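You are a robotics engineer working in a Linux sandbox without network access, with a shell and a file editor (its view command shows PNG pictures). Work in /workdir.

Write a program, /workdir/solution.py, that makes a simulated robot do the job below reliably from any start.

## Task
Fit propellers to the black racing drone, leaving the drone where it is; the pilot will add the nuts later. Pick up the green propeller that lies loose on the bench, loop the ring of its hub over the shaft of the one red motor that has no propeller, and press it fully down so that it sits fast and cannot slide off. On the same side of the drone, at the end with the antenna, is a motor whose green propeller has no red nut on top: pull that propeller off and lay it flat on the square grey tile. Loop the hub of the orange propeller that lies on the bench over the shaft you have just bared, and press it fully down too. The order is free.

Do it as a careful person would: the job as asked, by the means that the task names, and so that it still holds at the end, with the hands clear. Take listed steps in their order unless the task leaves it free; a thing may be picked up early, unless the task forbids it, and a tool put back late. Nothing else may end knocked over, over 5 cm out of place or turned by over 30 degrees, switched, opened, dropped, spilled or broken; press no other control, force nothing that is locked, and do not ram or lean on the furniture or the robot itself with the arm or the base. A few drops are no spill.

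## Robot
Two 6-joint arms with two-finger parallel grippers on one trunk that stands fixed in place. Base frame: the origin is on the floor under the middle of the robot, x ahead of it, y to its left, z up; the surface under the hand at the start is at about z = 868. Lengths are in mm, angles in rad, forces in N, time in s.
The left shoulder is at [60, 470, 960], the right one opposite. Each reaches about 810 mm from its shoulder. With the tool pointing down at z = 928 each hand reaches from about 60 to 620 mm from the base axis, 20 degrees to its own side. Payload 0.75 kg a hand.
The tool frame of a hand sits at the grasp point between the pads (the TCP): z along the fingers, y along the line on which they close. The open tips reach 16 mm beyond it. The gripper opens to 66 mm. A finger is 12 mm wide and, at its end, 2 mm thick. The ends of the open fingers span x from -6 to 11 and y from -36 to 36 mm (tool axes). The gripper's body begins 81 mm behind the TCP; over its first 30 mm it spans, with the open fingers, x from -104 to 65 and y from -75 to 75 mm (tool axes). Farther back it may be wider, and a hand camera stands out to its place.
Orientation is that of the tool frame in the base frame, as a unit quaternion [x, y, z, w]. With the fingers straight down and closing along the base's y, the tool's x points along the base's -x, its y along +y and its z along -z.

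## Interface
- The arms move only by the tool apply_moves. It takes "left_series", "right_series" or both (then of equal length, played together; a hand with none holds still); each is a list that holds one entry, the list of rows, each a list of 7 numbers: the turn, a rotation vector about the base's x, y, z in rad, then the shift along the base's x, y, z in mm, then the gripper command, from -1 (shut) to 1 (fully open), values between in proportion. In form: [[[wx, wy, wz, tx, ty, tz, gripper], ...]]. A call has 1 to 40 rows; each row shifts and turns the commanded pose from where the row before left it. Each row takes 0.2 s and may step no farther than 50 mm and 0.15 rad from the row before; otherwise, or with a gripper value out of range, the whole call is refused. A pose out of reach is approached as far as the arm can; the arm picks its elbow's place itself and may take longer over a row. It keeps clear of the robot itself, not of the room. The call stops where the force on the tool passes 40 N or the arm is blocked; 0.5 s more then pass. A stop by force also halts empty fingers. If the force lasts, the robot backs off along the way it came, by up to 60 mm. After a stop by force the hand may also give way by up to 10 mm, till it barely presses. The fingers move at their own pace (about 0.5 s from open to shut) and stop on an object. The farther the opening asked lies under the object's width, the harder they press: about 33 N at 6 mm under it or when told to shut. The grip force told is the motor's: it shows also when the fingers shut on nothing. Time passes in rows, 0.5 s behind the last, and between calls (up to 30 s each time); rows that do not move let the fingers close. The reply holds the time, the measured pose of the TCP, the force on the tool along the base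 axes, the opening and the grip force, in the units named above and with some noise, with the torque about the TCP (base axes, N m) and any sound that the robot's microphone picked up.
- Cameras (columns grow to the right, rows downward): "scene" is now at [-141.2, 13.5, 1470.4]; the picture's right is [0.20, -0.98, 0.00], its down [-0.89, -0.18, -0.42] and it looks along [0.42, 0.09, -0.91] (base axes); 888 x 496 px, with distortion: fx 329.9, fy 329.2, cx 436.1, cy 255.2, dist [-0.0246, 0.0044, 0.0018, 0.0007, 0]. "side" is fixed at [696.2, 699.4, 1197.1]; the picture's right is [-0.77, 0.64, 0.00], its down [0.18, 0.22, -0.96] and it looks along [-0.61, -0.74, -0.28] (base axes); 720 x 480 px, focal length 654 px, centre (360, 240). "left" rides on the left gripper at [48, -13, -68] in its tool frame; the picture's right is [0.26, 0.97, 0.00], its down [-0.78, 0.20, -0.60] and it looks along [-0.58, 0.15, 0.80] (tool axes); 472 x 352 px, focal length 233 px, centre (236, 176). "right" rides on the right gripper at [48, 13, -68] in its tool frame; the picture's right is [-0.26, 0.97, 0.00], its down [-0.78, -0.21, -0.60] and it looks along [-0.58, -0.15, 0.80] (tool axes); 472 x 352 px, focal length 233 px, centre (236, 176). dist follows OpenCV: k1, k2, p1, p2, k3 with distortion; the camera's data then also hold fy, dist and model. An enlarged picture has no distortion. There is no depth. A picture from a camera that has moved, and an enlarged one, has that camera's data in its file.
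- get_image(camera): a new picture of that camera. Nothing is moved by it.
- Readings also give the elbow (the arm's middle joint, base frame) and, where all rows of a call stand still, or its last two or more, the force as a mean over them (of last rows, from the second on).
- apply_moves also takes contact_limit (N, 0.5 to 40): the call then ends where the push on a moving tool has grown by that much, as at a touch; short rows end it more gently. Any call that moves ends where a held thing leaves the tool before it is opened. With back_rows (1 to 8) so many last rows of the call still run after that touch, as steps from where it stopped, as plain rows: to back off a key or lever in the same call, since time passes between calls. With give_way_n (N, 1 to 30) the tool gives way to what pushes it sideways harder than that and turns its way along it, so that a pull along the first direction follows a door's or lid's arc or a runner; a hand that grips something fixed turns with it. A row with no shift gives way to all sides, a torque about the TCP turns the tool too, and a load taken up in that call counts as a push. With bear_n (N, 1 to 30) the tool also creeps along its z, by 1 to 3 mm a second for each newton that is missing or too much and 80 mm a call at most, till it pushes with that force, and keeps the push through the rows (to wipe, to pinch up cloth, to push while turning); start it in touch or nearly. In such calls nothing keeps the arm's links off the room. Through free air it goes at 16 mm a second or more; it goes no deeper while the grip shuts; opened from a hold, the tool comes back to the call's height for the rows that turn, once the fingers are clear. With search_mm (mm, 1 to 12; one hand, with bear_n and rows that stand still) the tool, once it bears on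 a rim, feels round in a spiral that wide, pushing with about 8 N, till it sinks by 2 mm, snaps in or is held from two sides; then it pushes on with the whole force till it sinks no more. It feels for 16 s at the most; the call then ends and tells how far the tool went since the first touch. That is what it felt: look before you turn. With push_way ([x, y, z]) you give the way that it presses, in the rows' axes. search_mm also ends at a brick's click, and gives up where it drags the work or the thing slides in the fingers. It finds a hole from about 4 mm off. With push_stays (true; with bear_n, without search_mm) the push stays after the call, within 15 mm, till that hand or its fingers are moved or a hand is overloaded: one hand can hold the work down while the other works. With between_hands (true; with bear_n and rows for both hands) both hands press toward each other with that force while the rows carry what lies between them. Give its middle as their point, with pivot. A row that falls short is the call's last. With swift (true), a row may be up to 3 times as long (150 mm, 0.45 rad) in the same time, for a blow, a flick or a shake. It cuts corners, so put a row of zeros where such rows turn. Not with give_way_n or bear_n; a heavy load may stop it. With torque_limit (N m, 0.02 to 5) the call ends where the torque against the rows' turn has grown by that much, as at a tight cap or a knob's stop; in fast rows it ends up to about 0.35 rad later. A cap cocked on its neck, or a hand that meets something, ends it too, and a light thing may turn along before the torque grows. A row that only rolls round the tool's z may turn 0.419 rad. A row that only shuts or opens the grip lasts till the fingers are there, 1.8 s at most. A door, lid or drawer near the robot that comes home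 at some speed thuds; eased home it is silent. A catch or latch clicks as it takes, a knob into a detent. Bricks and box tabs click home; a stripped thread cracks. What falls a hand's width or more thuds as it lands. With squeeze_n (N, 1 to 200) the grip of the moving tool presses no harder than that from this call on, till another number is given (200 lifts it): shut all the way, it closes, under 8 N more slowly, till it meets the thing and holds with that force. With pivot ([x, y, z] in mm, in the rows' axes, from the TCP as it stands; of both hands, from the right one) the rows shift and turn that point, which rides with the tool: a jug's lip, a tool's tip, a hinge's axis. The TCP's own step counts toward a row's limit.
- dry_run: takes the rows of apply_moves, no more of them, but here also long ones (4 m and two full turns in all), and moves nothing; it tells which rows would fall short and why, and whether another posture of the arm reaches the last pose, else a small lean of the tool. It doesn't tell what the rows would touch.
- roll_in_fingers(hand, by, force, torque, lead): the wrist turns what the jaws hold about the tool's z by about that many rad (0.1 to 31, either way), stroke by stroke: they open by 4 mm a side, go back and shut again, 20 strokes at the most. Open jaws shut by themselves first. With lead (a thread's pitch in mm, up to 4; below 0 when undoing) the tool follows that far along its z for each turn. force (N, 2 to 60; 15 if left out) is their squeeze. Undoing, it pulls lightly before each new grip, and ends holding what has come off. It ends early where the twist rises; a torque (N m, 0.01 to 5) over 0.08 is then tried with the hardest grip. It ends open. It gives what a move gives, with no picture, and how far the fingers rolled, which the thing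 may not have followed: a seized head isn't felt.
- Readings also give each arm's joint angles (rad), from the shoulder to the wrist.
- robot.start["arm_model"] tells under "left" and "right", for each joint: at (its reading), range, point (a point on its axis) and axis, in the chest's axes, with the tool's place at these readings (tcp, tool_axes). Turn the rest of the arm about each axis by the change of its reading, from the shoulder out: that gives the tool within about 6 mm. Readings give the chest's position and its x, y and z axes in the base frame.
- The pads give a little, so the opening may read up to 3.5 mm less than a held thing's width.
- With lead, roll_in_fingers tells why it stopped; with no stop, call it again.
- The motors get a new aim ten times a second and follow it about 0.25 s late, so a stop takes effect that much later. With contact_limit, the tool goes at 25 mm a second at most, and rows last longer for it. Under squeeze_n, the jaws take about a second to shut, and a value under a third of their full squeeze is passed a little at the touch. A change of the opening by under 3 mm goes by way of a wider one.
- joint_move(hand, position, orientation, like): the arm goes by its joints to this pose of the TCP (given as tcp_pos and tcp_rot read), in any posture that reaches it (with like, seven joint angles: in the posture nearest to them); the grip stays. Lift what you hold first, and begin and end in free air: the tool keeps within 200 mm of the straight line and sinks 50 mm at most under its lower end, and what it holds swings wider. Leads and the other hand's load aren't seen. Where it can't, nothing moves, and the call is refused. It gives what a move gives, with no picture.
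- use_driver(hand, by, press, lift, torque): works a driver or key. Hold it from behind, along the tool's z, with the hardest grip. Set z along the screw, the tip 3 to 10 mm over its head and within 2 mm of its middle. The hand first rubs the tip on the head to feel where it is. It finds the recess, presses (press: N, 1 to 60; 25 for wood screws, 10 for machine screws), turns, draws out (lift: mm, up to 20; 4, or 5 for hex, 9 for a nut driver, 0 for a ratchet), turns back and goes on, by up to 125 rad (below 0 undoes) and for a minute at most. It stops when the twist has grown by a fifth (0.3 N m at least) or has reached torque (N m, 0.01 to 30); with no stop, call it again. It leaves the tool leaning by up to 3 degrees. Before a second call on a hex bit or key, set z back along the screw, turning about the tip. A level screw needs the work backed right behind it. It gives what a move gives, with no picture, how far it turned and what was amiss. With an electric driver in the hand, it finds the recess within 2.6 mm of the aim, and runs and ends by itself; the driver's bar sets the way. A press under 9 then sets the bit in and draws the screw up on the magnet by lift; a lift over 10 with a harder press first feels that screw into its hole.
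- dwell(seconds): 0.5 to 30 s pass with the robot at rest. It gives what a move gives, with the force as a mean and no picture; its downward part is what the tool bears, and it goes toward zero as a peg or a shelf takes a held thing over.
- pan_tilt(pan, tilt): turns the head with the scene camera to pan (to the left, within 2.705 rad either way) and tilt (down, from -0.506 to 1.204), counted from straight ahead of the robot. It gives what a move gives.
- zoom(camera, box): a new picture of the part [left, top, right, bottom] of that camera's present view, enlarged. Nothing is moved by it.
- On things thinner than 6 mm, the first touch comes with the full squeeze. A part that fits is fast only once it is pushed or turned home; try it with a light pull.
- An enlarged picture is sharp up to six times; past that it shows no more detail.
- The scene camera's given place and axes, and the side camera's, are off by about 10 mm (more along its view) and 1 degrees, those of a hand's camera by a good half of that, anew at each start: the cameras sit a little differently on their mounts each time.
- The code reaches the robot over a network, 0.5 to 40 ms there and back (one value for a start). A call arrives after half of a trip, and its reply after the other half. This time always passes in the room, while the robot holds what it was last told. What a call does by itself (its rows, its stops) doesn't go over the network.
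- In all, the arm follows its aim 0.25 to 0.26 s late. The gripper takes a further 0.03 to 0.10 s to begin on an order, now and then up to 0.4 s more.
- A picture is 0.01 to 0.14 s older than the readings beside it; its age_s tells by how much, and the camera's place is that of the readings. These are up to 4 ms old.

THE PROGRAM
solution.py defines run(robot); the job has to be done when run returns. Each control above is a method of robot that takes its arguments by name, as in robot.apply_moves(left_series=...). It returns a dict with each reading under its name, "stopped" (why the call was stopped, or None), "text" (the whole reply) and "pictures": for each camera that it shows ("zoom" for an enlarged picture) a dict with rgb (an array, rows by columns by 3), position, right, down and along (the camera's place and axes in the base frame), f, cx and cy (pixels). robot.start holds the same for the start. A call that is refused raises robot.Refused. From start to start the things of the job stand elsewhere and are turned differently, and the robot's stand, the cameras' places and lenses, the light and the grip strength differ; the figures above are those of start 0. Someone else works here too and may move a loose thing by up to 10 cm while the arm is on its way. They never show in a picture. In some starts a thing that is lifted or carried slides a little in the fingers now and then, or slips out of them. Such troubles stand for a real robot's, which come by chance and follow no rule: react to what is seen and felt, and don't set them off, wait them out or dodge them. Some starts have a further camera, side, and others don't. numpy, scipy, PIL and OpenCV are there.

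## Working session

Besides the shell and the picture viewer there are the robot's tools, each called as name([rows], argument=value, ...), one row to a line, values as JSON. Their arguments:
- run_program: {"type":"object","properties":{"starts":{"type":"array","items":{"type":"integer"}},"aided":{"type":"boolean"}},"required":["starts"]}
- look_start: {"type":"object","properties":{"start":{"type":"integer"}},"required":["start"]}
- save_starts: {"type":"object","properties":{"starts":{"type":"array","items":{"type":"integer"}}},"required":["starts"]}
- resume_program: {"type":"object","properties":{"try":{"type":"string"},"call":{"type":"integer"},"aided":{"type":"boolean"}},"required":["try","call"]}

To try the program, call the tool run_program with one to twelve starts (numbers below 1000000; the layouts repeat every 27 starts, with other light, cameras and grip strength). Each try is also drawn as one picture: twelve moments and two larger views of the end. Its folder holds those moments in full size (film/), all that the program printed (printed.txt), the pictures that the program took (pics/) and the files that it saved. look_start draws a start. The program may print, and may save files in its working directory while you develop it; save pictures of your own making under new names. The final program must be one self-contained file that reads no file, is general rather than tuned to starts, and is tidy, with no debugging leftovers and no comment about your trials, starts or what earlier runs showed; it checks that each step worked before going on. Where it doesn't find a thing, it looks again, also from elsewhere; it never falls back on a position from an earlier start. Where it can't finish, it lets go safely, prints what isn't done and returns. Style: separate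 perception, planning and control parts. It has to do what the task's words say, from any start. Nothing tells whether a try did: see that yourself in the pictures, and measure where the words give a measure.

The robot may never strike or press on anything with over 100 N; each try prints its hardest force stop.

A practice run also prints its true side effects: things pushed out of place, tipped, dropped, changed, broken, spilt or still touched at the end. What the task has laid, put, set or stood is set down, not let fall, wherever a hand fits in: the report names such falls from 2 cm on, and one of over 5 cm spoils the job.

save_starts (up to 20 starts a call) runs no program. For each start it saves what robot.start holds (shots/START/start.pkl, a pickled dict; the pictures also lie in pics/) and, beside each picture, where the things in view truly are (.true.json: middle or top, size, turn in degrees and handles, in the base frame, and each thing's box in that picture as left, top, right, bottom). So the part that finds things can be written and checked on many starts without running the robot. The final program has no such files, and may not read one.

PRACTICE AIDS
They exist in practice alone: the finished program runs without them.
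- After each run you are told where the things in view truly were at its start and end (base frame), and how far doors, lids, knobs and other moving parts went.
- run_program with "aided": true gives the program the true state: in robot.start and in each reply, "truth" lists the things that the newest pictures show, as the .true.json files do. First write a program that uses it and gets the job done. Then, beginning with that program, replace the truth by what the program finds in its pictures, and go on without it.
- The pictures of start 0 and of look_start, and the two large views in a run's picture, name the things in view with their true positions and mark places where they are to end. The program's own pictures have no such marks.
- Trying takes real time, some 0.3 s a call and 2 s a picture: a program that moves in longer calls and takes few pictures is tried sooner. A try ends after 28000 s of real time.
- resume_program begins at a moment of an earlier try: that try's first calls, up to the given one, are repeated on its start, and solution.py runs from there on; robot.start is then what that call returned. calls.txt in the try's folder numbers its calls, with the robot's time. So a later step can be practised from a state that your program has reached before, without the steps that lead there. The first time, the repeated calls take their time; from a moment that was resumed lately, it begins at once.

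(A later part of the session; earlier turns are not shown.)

View /workdir/runs/022_start5/sheet0.jpg

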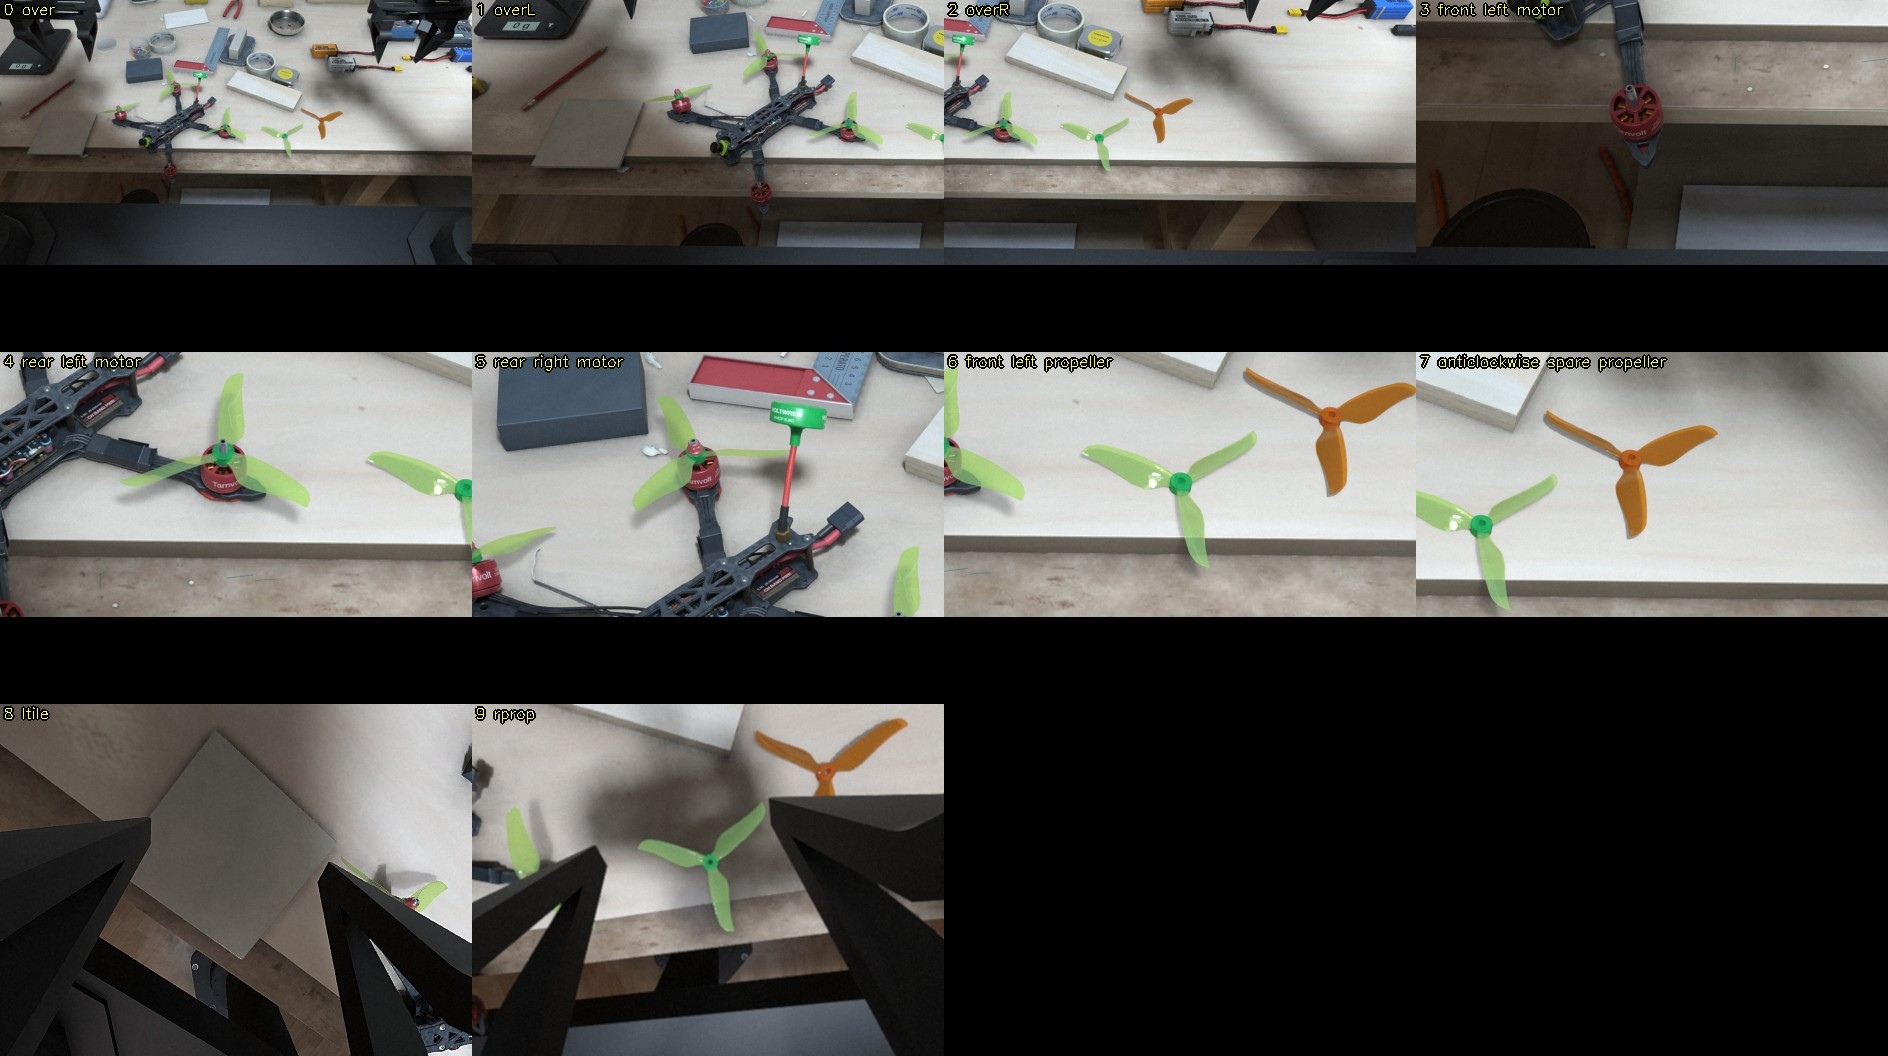

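View /workdir/runs/022_start8/sheet0.jpg

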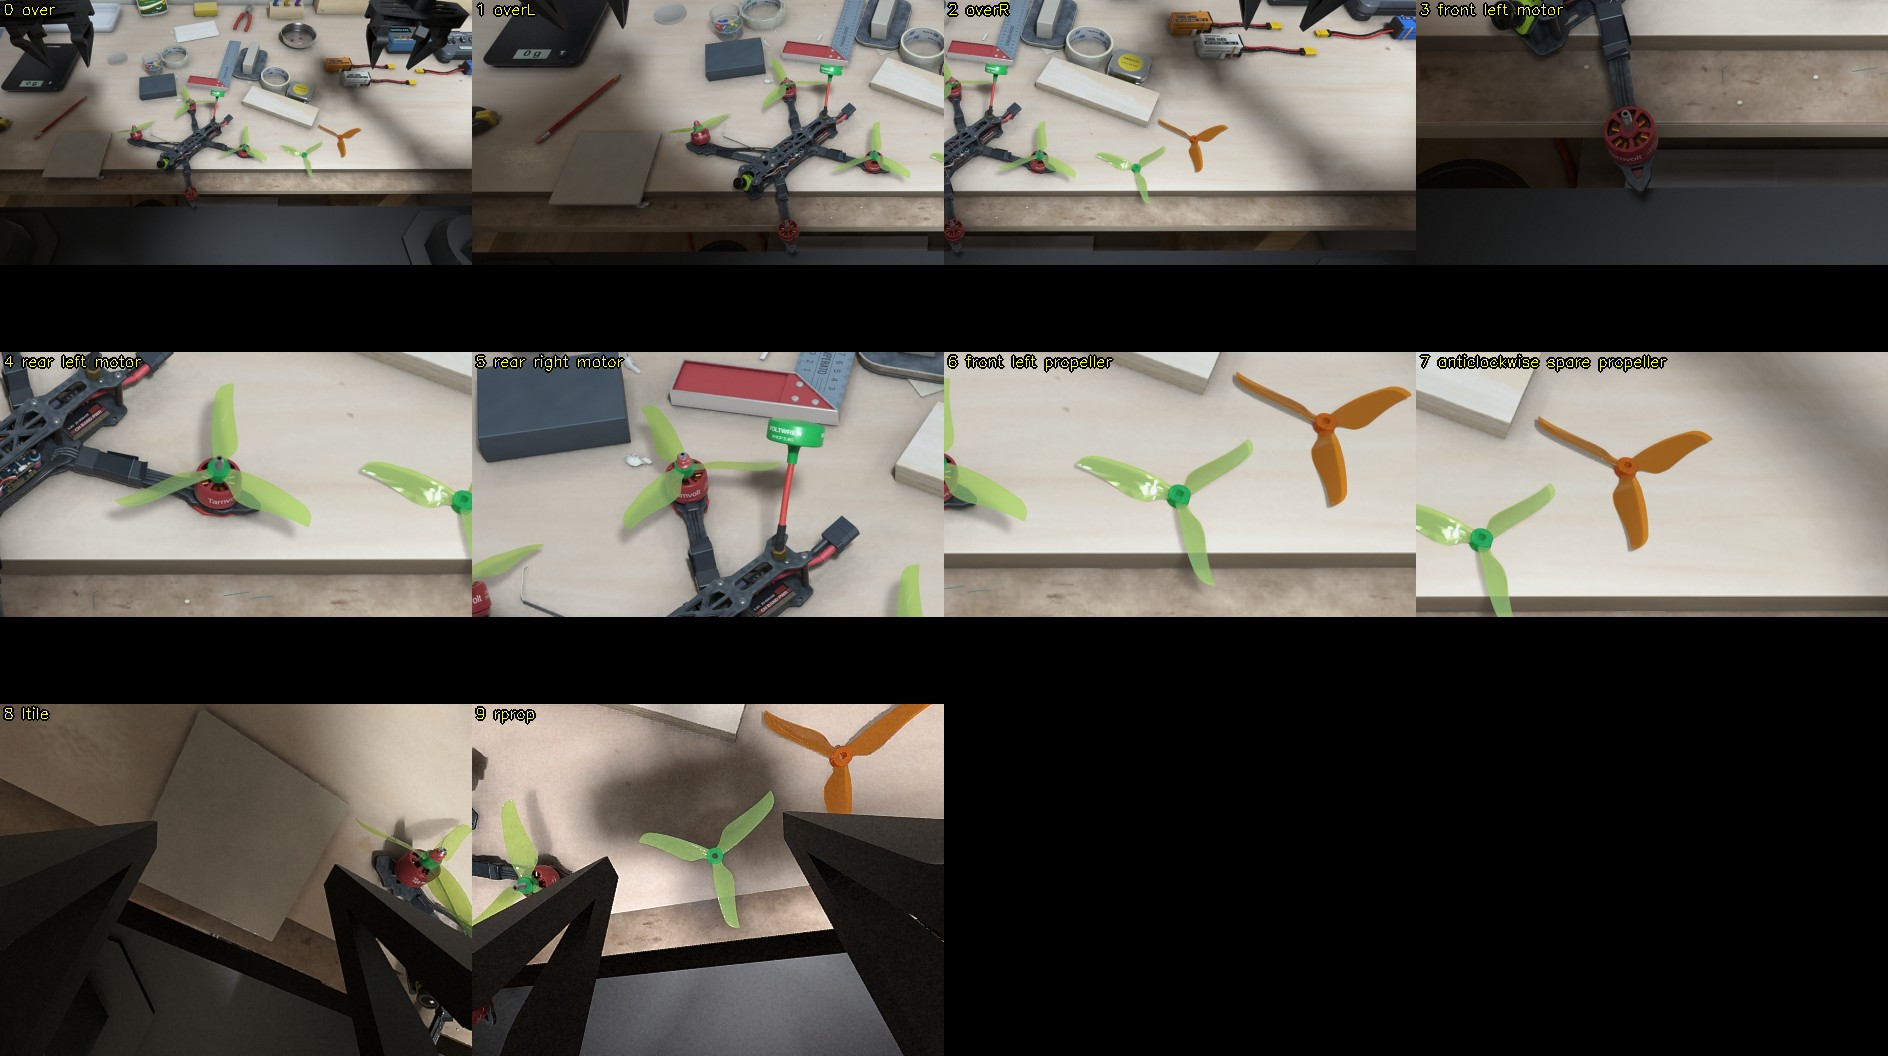

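```bash
cd /workdir; cut -c1-210 runs/020_start0/printed.txt | head -90; head -20 runs/020_start0/calls.txt | cut -c1-200
```

```text
right fingers [ 2.48 -7.92  5.41] [ 2.11 -7.83  5.6 ] 0.7649378710956665 66.1 17.9
#13 far hub [ 290.28 -170.7   879.91] tilt [-0.1  -0.03] q 0.78 in tool [-39.53 -16.52  40.03] [29.58 -0.98] drift [-0.   -0.01 -0.  ]
   blades 0.41 71.5 1; 0.71 60.0 -1;
yaw -7.000000000000004
#15 near hub [ 291.75 -168.64  880.74] tilt [-0.4  -0.93] q 0.82 in tool [-7.65 -4.53 19.93] [28.48  0.93] drift [-0.04 -0.2   0.1 ]
   settle 2 [ 0.17 -0.21  0.48] F [-3.2 -7.  -3.5]
#18 nearer hub [ 291.51 -168.74  880.68] tilt [-0.02 -0.67] q 0.83 in tool [-7.18 -0.4  11.22] [28.74  1.3 ] drift [-0.02 -0.35  0.38]
   settle 3 [0.99 0.81 0.51] F [-1.  -6.9 -3.6]
#22 nearest hub [ 291.82 -168.67  880.5 ] tilt [ 0.1 -0.4] q 0.82 in tool [-4.   -1.45  8.08] [28.83  0.95] drift [-0.04 -0.23 -0.  ]
      edge crosses at z=9.35 e=0.70 y=-1.30 tilt [30.21  0.95] q 0.82 [-0.04 -0.23 -0.  ]
#23 down right tip [ 293.09 -166.22  884.27] F [-1.4  1.7  8.2] w 17.9 grip 0.2
#24 down hub [ 292.22 -168.55  880.67] tilt [0.43 0.75] q 0.82 in tool [-2.53  2.03  3.03] [29.31 -1.03] drift [-0.   -0.4   0.31]
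      edge crosses at z=3.52 e=-0.73 y=1.97 tilt [30.76 -1.03] q 0.82 [-0.   -0.4   0.31]
#25 shut right tip [ 293.43 -166.35  884.37] F [-2.9 -2.1  8.3] w 12.3 grip 16.7
#26 shut hub [ 293.2  -166.93  880.52] tilt [0.59 0.79] q 0.87 in tool [-2.12  0.17  3.34] [29.5  -1.12] drift [-0.08 -0.45  0.11]
      edge crosses at z=3.89 e=-0.12 y=0.09 tilt [30.99 -1.12] q 0.87 [-0.08 -0.45  0.11]
#27 up right tip [ 292.72 -166.94  893.41] F [ 1.9  0.5 -9.4] w 12.3 grip 17.2
#28 up hub [ 292.88 -167.61  889.53] tilt [1.49 2.99] q 0.86 in tool [-2.08  0.18  3.35] [29.41 -1.12] drift [ 0.34 -0.38  0.06]
      edge crosses at z=3.91 e=-0.07 y=0.10 tilt [30.88 -1.13] q 0.86 [ 0.34 -0.38  0.06]
#31 over right tip [168.04  76.51 941.97] F [1.  1.9 5.4] w 12.3 grip 16.5
#32 aside hub [168.18  77.13 938.12] tilt [ 0.13 -0.8 ] q 0.84 in tool [-2.14  0.19  3.33] [29.34 -1.27] drift [0.16 0.73 0.11]
#33 aside motor [174.47  90.44 908.72] tilt [0.14 0.1 ] q 0.67 top [174.51  90.47 926.12]
      hub in motor [ -6.36 -13.37  29.35] tilt [-0.01 -0.89] F [1.  1.9 5.4]
#35 aside2 hub [162.86  75.99 933.68] tilt [ 0.31 -0.33] q 0.85 in tool [-2.21  0.12  3.41] [29.41 -0.82] drift [0.17 0.24 0.29]
#36 aside2 motor [174.67  90.55 907.87] tilt [0.26 0.09] q 0.68 top [174.75  90.58 925.27]
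      hub in motor [-12.02 -14.67  25.52] tilt [ 0.05 -0.38] F [ 0.1 -6.9  1.7]
   settle 3 [-0.07 -0.17 -0.03] F [ -2.7 -11.6  -2.5]
#40 above hub [175.19  91.29 929.7 ] tilt [0.45 0.56] q 0.85 in tool [-2.16  0.18  3.31] [29.56 -1.05] drift [0.31 0.68 0.29]
      top [174.4   90.28 925.27] q 0.80 0.21 hub-top [ 1.15 -0.57  4.42]
0 e [ 1.14 -0.55] h 4.4 c [-1.86  0.13  1.1 ] pred [-0.36 -0.17 -0.37] moved [-1.09 -0.02 -1.08] lead [-2.21 -0.56  1.65  1.48  0.62  1.3 ]
1 e [ 0.03 -0.58] h 3.3 c [0.39 0.59 0.  ] pred [-0.04 -0.07 -0.  ] moved [-0.08 -0.12 -0.1 ] lead [-0.38  1.83 -0.82  1.1   1.59  1.39]
2 e [-0.06 -0.71] h 3.2 c [ 0.23  0.35 -0.1 ] pred [0.04 0.02 0.05] moved [-0.02  0.1  -0.1 ] lead [ 1.1   2.98 -1.04  0.29  1.47  1.04]
3 e [-0.08 -0.61] h 3.1 c [ 0.1   0.53 -0.1 ] pred [ 0.02  0.12 -0.  ] moved [-0.12  0.08 -0.2 ] lead [ 2.15  3.97 -0.71  0.21  1.3   1.48]
4 e [-0.2  -0.54] h 2.9 c [ 0.51  0.   -0.9 ] pred [ 0.12  0.15 -0.05] moved [0.2  0.04 0.2 ] lead [ 0.47  6.59 -1.63 -0.31  0.6   1.12]
5 e [ 0.  -0.5] h 3.1 c [-0.34  0.65  0.6 ] pred [-0.02  0.09 -0.11] moved [0.08 0.12 0.  ] lead [ 1.28  4.38 -0.15 -0.31  1.49  1.92]
6 e [ 0.08 -0.38] h 3.1 c [-0.04  0.2   0.2 ] pred [-0.07  0.08 -0.15] moved [-0.02  0.1  -0.2 ] lead [ 1.95  4.2   0.18 -0.08  1.46  1.71]
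7 e [ 0.04 -0.26] h 2.9 c [ 0.12 -0.08 -0.6 ] pred [-0.05  0.1  -0.24] moved [0.08 0.12 0.1 ] lead [ 1.61  4.55 -0.31 -0.41  0.68  1.09]
8 e [ 0.12 -0.14] h 3.0 c [-0.27 -0.16 -0.8 ] pred [-0.09  0.08 -0.36] moved [-0.12  0.08 -0.4 ] lead [ 1.43  3.78  1.92 -1.38 -1.5   1.14]
9 e [ 0.02 -0.09] h 2.6 c [ 0.14 -0.18 -0.2 ] pred [-0.02  0.07 -0.26] moved [ 0.   0.  -0.4] lead [ 1.54  4.19  1.32 -1.   -1.82  0.51]
10 e [-0.   -0.06] h 2.2 c [-0.12 -0.43  0.1 ] pred [-0.04  0.06 -0.27] moved [-0.12  0.08 -0.2 ] lead [ 0.53  3.76  1.45 -0.74 -1.89 -0.45]
#52 h2.2 hub [174.79  90.86 927.35] tilt [0.63 0.66] q 0.84 in tool [-2.08  0.15  3.36] [29.55 -0.83] drift [0.38 0.6  0.08]
      top [174.5   90.43 925.27] q 0.87 0.36 hub-top [ 0.49 -0.2   2.08]
11 e [ 0.48 -0.2 ] h 2.1 c [-1.06  0.7   2.1 ] pred [-0.31  0.09 -0.28] moved [-0.75  0.22 -0.17] lead [ 1.38 -1.39  1.26 -0.42  1.83  0.02]
12 e [-0.28  0.  ] h 1.9 c [ 1.26 -0.66 -2.  ] pred [0.19 0.01 0.04] moved [-0.12  0.08 -0.3 ] lead [-0.54  3.33 -0.95 -0.79 -1.41 -0.24]
13 e [-0.4   0.09] h 1.6 c [ 0.49 -0.41 -0.5 ] pred [ 0.26 -0.06  0.09] moved [ 0.22 -0.06  0.1 ] lead [-1.4   5.25 -2.22  0.29 -1.11 -0.41]
14 e [-0.19  0.06] h 1.7 c [-0.35  0.23 -0.2 ] pred [ 0.09 -0.03 -0.11] moved [ 0.02 -0.1  -0.2 ] lead [-1.42  4.79  0.4   0.07 -2.04  1.07]
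15 e [-0.17 -0.04] h 1.5 c [ 0.14  0.33 -0.3 ] pred [ 0.09 -0.02 -0.16] moved [ 0.04 -0.2  -0.3 ] lead [-0.23  5.52 -0.68 -0.31 -1.16  1.27]
16 e [-0.14 -0.25] h 1.2 c [0.02 0.92 0.9 ] pred [0.09 0.09 0.05] moved [0.18 0.14 0.  ] lead [ 0.35  5.35 -1.89 -0.3   1.21  1.22]
17 e [ 0.05 -0.1 ] h 1.2 c [-0.39 -0.08 -0.4 ] pred [-0.04  0.   -0.23] moved [-0.12  0.08 -0.3 ] lead [ 0.49  3.81  1.18 -1.76 -0.82  0.52]
18 e [-0.07 -0.05] h 0.9 c [ 0.25  0.26 -0.8 ] pred [ 0.03  0.04 -0.24] moved [-0.33  0.14 -0.2 ] lead [ 0.15  4.19  0.65 -2.36 -1.65  1.02]
19 e [-0.4   0.09] h 0.7 c [ 0.92 -0.53 -0.7 ] pred [ 0.28 -0.06  0.05] moved [0.18 0.14 0.  ] lead [-1.    6.82 -2.09 -1.69 -1.57 -0.31]
#63 h0.7 hub [174.79  91.   926.26] tilt [0.96 1.56] q 0.85 in tool [-1.84  0.17  3.36] [30.24 -1.17] drift [0.42 0.61 0.19]
      top [174.55  90.68 925.27] q 0.87 0.31 hub-top [ 0.37 -0.18  0.99]
20 e [ 0.36 -0.17] h 1.0 c [-1.5   1.33  2.1 ] pred [-0.21  0.05 -0.2 ] moved [-0.84  0.65 -0.07] lead [ 1.59  2.21 -0.7  -3.13  1.67  0.23]
21 e [-0.49  0.47] h 0.9 c [ 1.2  -1.39 -1.9 ] pred [ 0.31 -0.1   0.09] moved [ 0.1   0.02 -0.1 ] lead [-0.88  6.63 -2.08 -2.7  -1.63 -1.96]
22 e [-0.39  0.49] h 0.8 c [ 0.14 -0.18 -0.3 ] pred [ 0.25 -0.09  0.01] moved [ 0.12 -0.08 -0.1 ] lead [-1.14  6.1  -1.21 -2.98 -2.14 -2.18]
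23 e [-0.27  0.41] h 0.7 c [0. 0. 0.] pred [ 0.17 -0.09 -0.05] moved [ 0.02 -0.1  -0.2 ] lead [-0.72  6.03 -0.76 -2.93 -1.99 -1.76]
24 e [-0.25  0.31] h 0.5 c [ 0.14 -0.18 -0.1 ] pred [ 0.18 -0.09 -0.06] moved [ 0.24 -0.16  0.  ] lead [-1.59  6.7  -1.15 -1.34 -1.3  -1.25]
25 e [-0.02  0.16] h 0.5 c [-0.53  0.1   0.1 ] pred [-0.02 -0.1  -0.27] moved [ 0.33 -0.14  0.2 ] lead [-1.22  5.72  1.12 -0.36 -1.22 -0.18]
26 e [0.32 0.02] h 0.7 c [-0.55  0.7   1.5 ] pred [-0.18 -0.02 -0.24] moved [ 0.   0.  -0.1] lead [0.46 1.76 0.99 0.66 1.15 0.52]
27 e [0.32 0.02] h 0.6 c [-0.25 -0.26  0.7 ] pred [-0.19 -0.02 -0.18] moved [-0.1  -0.02 -0.1 ] lead [ 0.05  0.25  1.04  0.9   1.55 -0.1 ]
28 e [ 0.22 -0.  ] h 0.5 c [-0.1  -0.02 -1.2 ] pred [-0.16  0.   -0.35] moved [-0.24  0.16 -0.3 ] lead [-0.52  1.29  2.56 -0.86 -1.33  0.68]
29 e [-0.02  0.15] h 0.2 c [ 0.32 -0.55 -0.4 ] pred [-0.02 -0.1  -0.21] moved [-0.2  -0.04 -0.6 ] lead [-1.62  1.19  0.72 -0.11 -2.07 -0.51]
30 e [-0.21  0.11] h -0.4 c [ 0.18  0.14 -0.2 ] pred [ 0.09 -0.06 -0.03] moved [ 0.12 -0.08  0.  ] lead [-1.42  2.07 -0.39 -0.33 -1.31 -0.32]
31 e [-0.09  0.03] h -0.4 c [-0.22  0.57 -0.4 ] pred [ 0.02 -0.01 -0.13] moved [0.1  0.02 0.  ] lead [-0.18  3.05  0.69 -1.28 -1.85  1.02]
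32 e [0.   0.05] h -0.4 c [-0.27 -0.16  0.1 ] pred [-0.04 -0.03 -0.22] moved [ 0.   0.  -0.3] lead [-0.93  2.01  1.7  -1.28 -2.08  0.27]
33 e [0.01 0.05] h -0.7 c [-0.06  0.29 -0.1 ] pred [-0.04 -0.03 -0.21] moved [-0.04  0.2  -0.1 ] lead [ 0.68  1.46  1.95 -2.33 -2.02  0.42]
34 e [-0.03  0.25] h -0.8 c [ 0.18 -0.88  0.1 ] pred [ 0.02 -0.08 -0.12] moved [-0.2  -0.04 -0.3 ] lead [-0.92  1.51  0.94 -1.32 -1.9  -1.23]
35 e [-0.23  0.21] h -1.1 c [ 0.28 -0.35 -0.2 ] pred [ 0.1  -0.1  -0.04] moved [-0.1  -0.02 -0.2 ] lead [-1.02  2.15  0.28 -0.72 -1.78 -1.66]
#81 h-1.1 hub [174.76  90.67 923.95] tilt [0.54 1.38] q 0.83 in tool [-1.74  0.22  3.3 ] [29.81 -1.31] drift [ 0.4   0.28 -0.11]
      top [174.5   90.93 925.27] q 0.97 0.33 hub-top [-0.21 -0.31 -1.32]
36 e [-0.2  -0.32] h -1.3 c [ 0.15  1.26 -0.8 ] pred [ 0.1   0.09 -0.09] moved [-0.42  0.21 -0.27] lead [ 1.87  2.97 -0.62 -2.55 -2.28  0.51]
37 e [-0.62 -0.11] h -1.6 c [ 0.67 -0.27 -0.3 ] pred [0.33 0.09 0.2 ] moved [ 0.08  0.12 -0.1 ] lead [ 1.22  4.51 -2.24 -2.1  -1.77 -0.94]
38 e [-0.54  0.01] h -1.7 c [ 0.3  -0.45 -0.2 ] pred [0.31 0.04 0.16] moved [ 0.   0.  -0.1] lead [ 0.09  4.55 -1.94 -1.51 -1.73 -1.27]
39 e [-0.54  0.01] h -1.8 c [ 0.43 -0.12 -0.4 ] pred [0.32 0.01 0.15] moved [0.39 0.08 0.3 ] lead [-0.19  7.4  -2.64 -1.84 -0.93 -1.73]
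1 2.2 s apply_moves
2 3.1 s apply_moves
3 7.1 s apply_moves
4 10.4 s apply_moves
5 11.4 s apply_moves
6 13.9 s dwell
7 14.0 s zoom
8 15.3 s apply_moves
9 15.4 s zoom
10 16.8 s apply_moves
11 17.8 s apply_moves
12 17.8 s zoom
13 17.9 s zoom
14 19.7 s apply_moves
15 19.8 s zoom
16 21.7 s apply_moves
17 23.4 s apply_moves
18 23.5 s zoom
19 25.5 s apply_moves
20 27.2 s apply_moves
```

```bash
cd /workdir; cut -c1-230 runs/021_start0/printed.txt | head -50; cat dat.py; ls runs/021_start0 runs/021_start0/pics | head -30; cat runs/021_start0/pics/*zoom*.json | head -40
```

```text
resumed ['stopped', 'text', 'time_s', 'left_tcp_pos', 'left_tcp_rot', 'left_wrist_force', 'left_mean force', 'left_wrist_torque', 'left_width', 'left_finger_force', 'left_joint angles', 'left_elbow', 'right_tcp_pos', 'right_tcp_ro
#1 start hub [174.77  91.4  923.94] tilt [0.62 1.39] q 0.82 in tool [-1.52  0.3   3.48] [29.9  -1.22] drift [-0.   0.1  0. ]
#2 start right tip [174.3   91.25 927.71] F [-0.4 -9.4  0.2] w 12.3 grip 16.6
      truth prop [182. 102. 913.] motor [183.  89. 889.] RR [448. 112. 889.]
#4 d3 hub [174.78  93.14 923.17] tilt [0.6  1.09] q 0.81 in tool [-1.52  0.32  3.45] [30.05 -1.35] drift [-0.06  0.41  0.14]
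#5 d3 right tip [174.3   92.98 926.92] F [-1.1  3.4  5.3] w 12.3 grip 16.7
      truth prop [183. 104. 912.] motor [183.  91. 889.] RR [448. 112. 889.]
#7 d6 hub [175.37  91.83 918.53] tilt [0.49 0.64] q 0.75 in tool [-1.51  0.27  3.51] [29.75 -1.15] drift [ 0.02 -0.06  0.2 ]
#8 d6 right tip [174.9   91.61 922.32] F [-0.4  3.6  5. ] w 12.3 grip 16.5
      truth prop [183. 102. 908.] motor [183.  91. 889.] RR [448. 112. 889.]
#10 d9 hub [175.79  91.96 916.02] tilt [0.45 0.14] q 0.72 in tool [-1.53  0.23  3.57] [29.54 -0.99] drift [0.5  0.05 0.22]
#11 d9 right tip [175.34  91.68 919.87] F [-1.   2.   5.9] w 12.3 grip 16.2
      truth prop [183. 102. 905.] motor [184.  91. 889.] RR [448. 112. 889.]
#13 d11 hub [175.03  90.91 913.15] tilt [0.43 0.4 ] q 0.74 in tool [-1.56  0.23  3.59] [29.68 -1.1 ] drift [-0.7  -0.03 -0.32]
#14 d11 right tip [174.58  90.66 917.04] F [ 0.1 -0.2  5.5] w 12.3 grip 16.5
      truth prop [183. 101. 902.] motor [184.  90. 889.] RR [448. 112. 889.]
  #15 heard: snap
#16 d13 hub [175.01  91.14 911.78] tilt [0.46 0.61] q 0.68 in tool [-1.57  0.25  3.55] [29.89 -1.2 ] drift [ 0.28  0.16 -0.21]
#17 d13 right tip [174.57  90.91 915.64] F [0.9 1.2 5.9] w 12.3 grip 16.2
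      truth prop [183. 101. 901.] motor [184.  89. 888.] RR [448. 112. 889.]
#19 d15 hub [174.7   91.83 911.68] tilt [0.46 0.37] q 0.70 in tool [-1.59  0.23  3.56] [29.92 -1.11] drift [-0.26 -0.13  0.19]
#20 d15 right tip [174.28  91.59 915.56] F [ 0.1 -0.7  6.7] w 12.3 grip 16.6
      truth prop [183. 102. 901.] motor [184.  90. 888.] RR [448. 111. 889.]
      truth prop [184. 103. 901.] motor [183.  91. 889.]
import pickle,sys,glob,numpy as np,cv2
exec(open('/workdir/src/a_geom.py').read())
np.set_printoptions(precision=2,suppress=True,linewidth=200)
def view(d): return View(d['position'],d['axes'],d['f'],d['centre'],d['size'],d['rgb'].astype(np.float32))
def sheet(ims,out,cols,w=None,labels=None):
    w=w or ims[0].shape[1]; ims=[np.clip(i,0,255).astype(np.uint8) for i in ims]
    ims=[cv2.resize(i,(w,int(i.shape[0]*w/i.shape[1])),interpolation=cv2.INTER_AREA) if i.shape[1]!=w else i.copy() for i in ims]
    h=max(i.shape[0] for i in ims); R=(len(ims)+cols-1)//cols; W=np.zeros((h*R,w*cols,3),np.uint8)
    for k,i in enumerate(ims):
        if i.ndim==2: i=np.dstack([i]*3)
        if labels: cv2.putText(i,str(labels[k]),(3,12),0,.45,(0,0,0),3); cv2.putText(i,str(labels[k]),(3,12),0,.45,(255,255,0))
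        W[k//cols*h:k//cols*h+i.shape[0],k%cols*w:k%cols*w+w]=i
    cv2.imwrite(out,W[...,::-1])
runs/021_start0:
calls.txt
data.pkl
film
film.png
pics
printed.txt
sheet0.jpg
sheet1.jpg
solution.py

runs/021_start0/pics:
110_left.json
110_left.png
111_right.json
111_right.png
112_scene.json
112_scene.png
113_side.json
113_side.png
114_zoom.json
114_zoom.png
115_zoom.json
115_zoom.png
117_zoom.json
117_zoom.png
118_zoom.json
118_zoom.png
120_zoom.json
120_zoom.png
{"position": [191.4, 78.8, 1013.7], "right": [0.5699, -0.8096, -0.1408], "down": [-0.7996, -0.5859, 0.1315], "along": [-0.189, 0.0377, -0.9813], "f": 1164.3, "cx": 335.5, "cy": 243.5, "age_s": 0.029}{"position": [696.2, 699.4, 1197.1], "right": [-0.768, 0.6404, 0.0], "down": [0.1798, 0.2157, -0.9598], "along": [-0.6147, -0.7371, -0.2808], "f": 3927.0, "cx": 345.0, "cy": -25.8, "age_s": 0.051}{"position": [191.4, 79.8, 1012.8], "right": [0.5731, -0.806, -0.1479], "down": [-0.7975, -0.5901, 0.1256], "along": [-0.1885, 0.046, -0.981], "f": 1164.3, "cx": 336.0, "cy": 248.5, "age_s": 0.043}{"position": [696.2, 699.4, 1197.1], "right": [-0.768, 0.6404, 0.0], "down": [0.1798, 0.2157, -0.9598], "along": [-0.6147, -0.7371, -0.2808], "f": 3927.0, "cx": 339.0, "cy": -28.2, "age_s": 0.078}{"position": [192.0, 78.4, 1008.2], "right": [0.5749, -0.8047, -0.1484], "down": [-0.7963, -0.5918, 0.1249], "along": [-0.1883, 0.0464, -0.981], "f": 1164.3, "cx": 336.0, "cy": 248.5, "age_s": 0.017}{"position": [696.2, 699.4, 1197.1], "right": [-0.768, 0.6404, 0.0], "down": [0.1798, 0.2157, -0.9598], "along": [-0.6147, -0.7371, -0.2808], "f": 3927.0, "cx": 339.0, "cy": -28.2, "age_s": 0.069}{"position": [192.4, 78.1, 1005.7], "right": [0.5724, -0.8059, -0.1514], "down": [-0.7981, -0.5898, 0.1227], "along": [-0.1881, 0.0506, -0.9808], "f":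 1164.3, "cx": 336.0, "cy": 248.5, "age_s": 0.017}{"position": [696.2, 699.4, 1197.1], "right": [-0.768, 0.6404, 0.0], "down": [0.1798, 0.2157, -0.9598], "along": [-0.6147, -0.7371, -0.2808], "f": 3927.0, "cx": 342.6, "cy": -29.4, "age_s": 0.102}{"position": [191.5, 77.1, 1002.9], "right": [0.5687, -0.8088, -0.1499], "down": [-0.8011, -0.586, 0.1227], "along": [-0.187, 0.0503, -0.9811], "f": 1164.3, "cx": 336.5, "cy": 248.5, "age_s": 0.018}{"position": [696.2, 699.4, 1197.1], "right": [-0.768, 0.6404, 0.0], "down": [0.1798, 0.2157, -0.9598], "along": [-0.6147, -0.7371, -0.2808], "f": 3927.0, "cx": 345.6, "cy": -28.2, "age_s": 0.08}{"position": [191.4, 77.3, 1001.5], "right": [0.5688, -0.8087, -0.1499], "down": [-0.8011, -0.5861, 0.1215], "along": [-0.1861, 0.0509, -0.9812], "f": 1164.3, "cx": 336.5, "cy": 248.5, "age_s": 0.028}{"position": [696.2, 699.4, 1197.1], "right": [-0.768, 0.6404, 0.0], "down": [0.1798, 0.2157, -0.9598], "along": [-0.6147, -0.7371, -0.2808], "f": 3927.0, "cx": 348.6, "cy": -31.2, "age_s": 0.087}{"position": [191.0, 77.7, 1001.4], "right": [0.5708, -0.8069, -0.1518], "down": [-0.8001, -0.5881, 0.1181], "along": [-0.1846, 0.0541, -0.9814], "f": 1164.3, "cx": 336.0, "cy": 248.5, "age_s": 0.035}{"position": [696.2, 699.4, 1197.1], "right": [-0.768, 0.6404, 0.0], "down": [0.1798, 0.2157, -0.9598], "along": [-0.6147, -0.7371, -0.2808], "f": 3927.0, "cx": 345.6, "cy": -32.4, "age_s": 0.11}{"position": [696.2, 699.4, 1197.1], "right": [-0.768, 0.6404, 0.0], "down": [0.1798, 0.2157, -0.9598], "along": [-0.6147, -0.7371, -0.2808], "f": 3927.0, "cx": 339.0, "cy": -28.2, "age_s": 0.102}
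```

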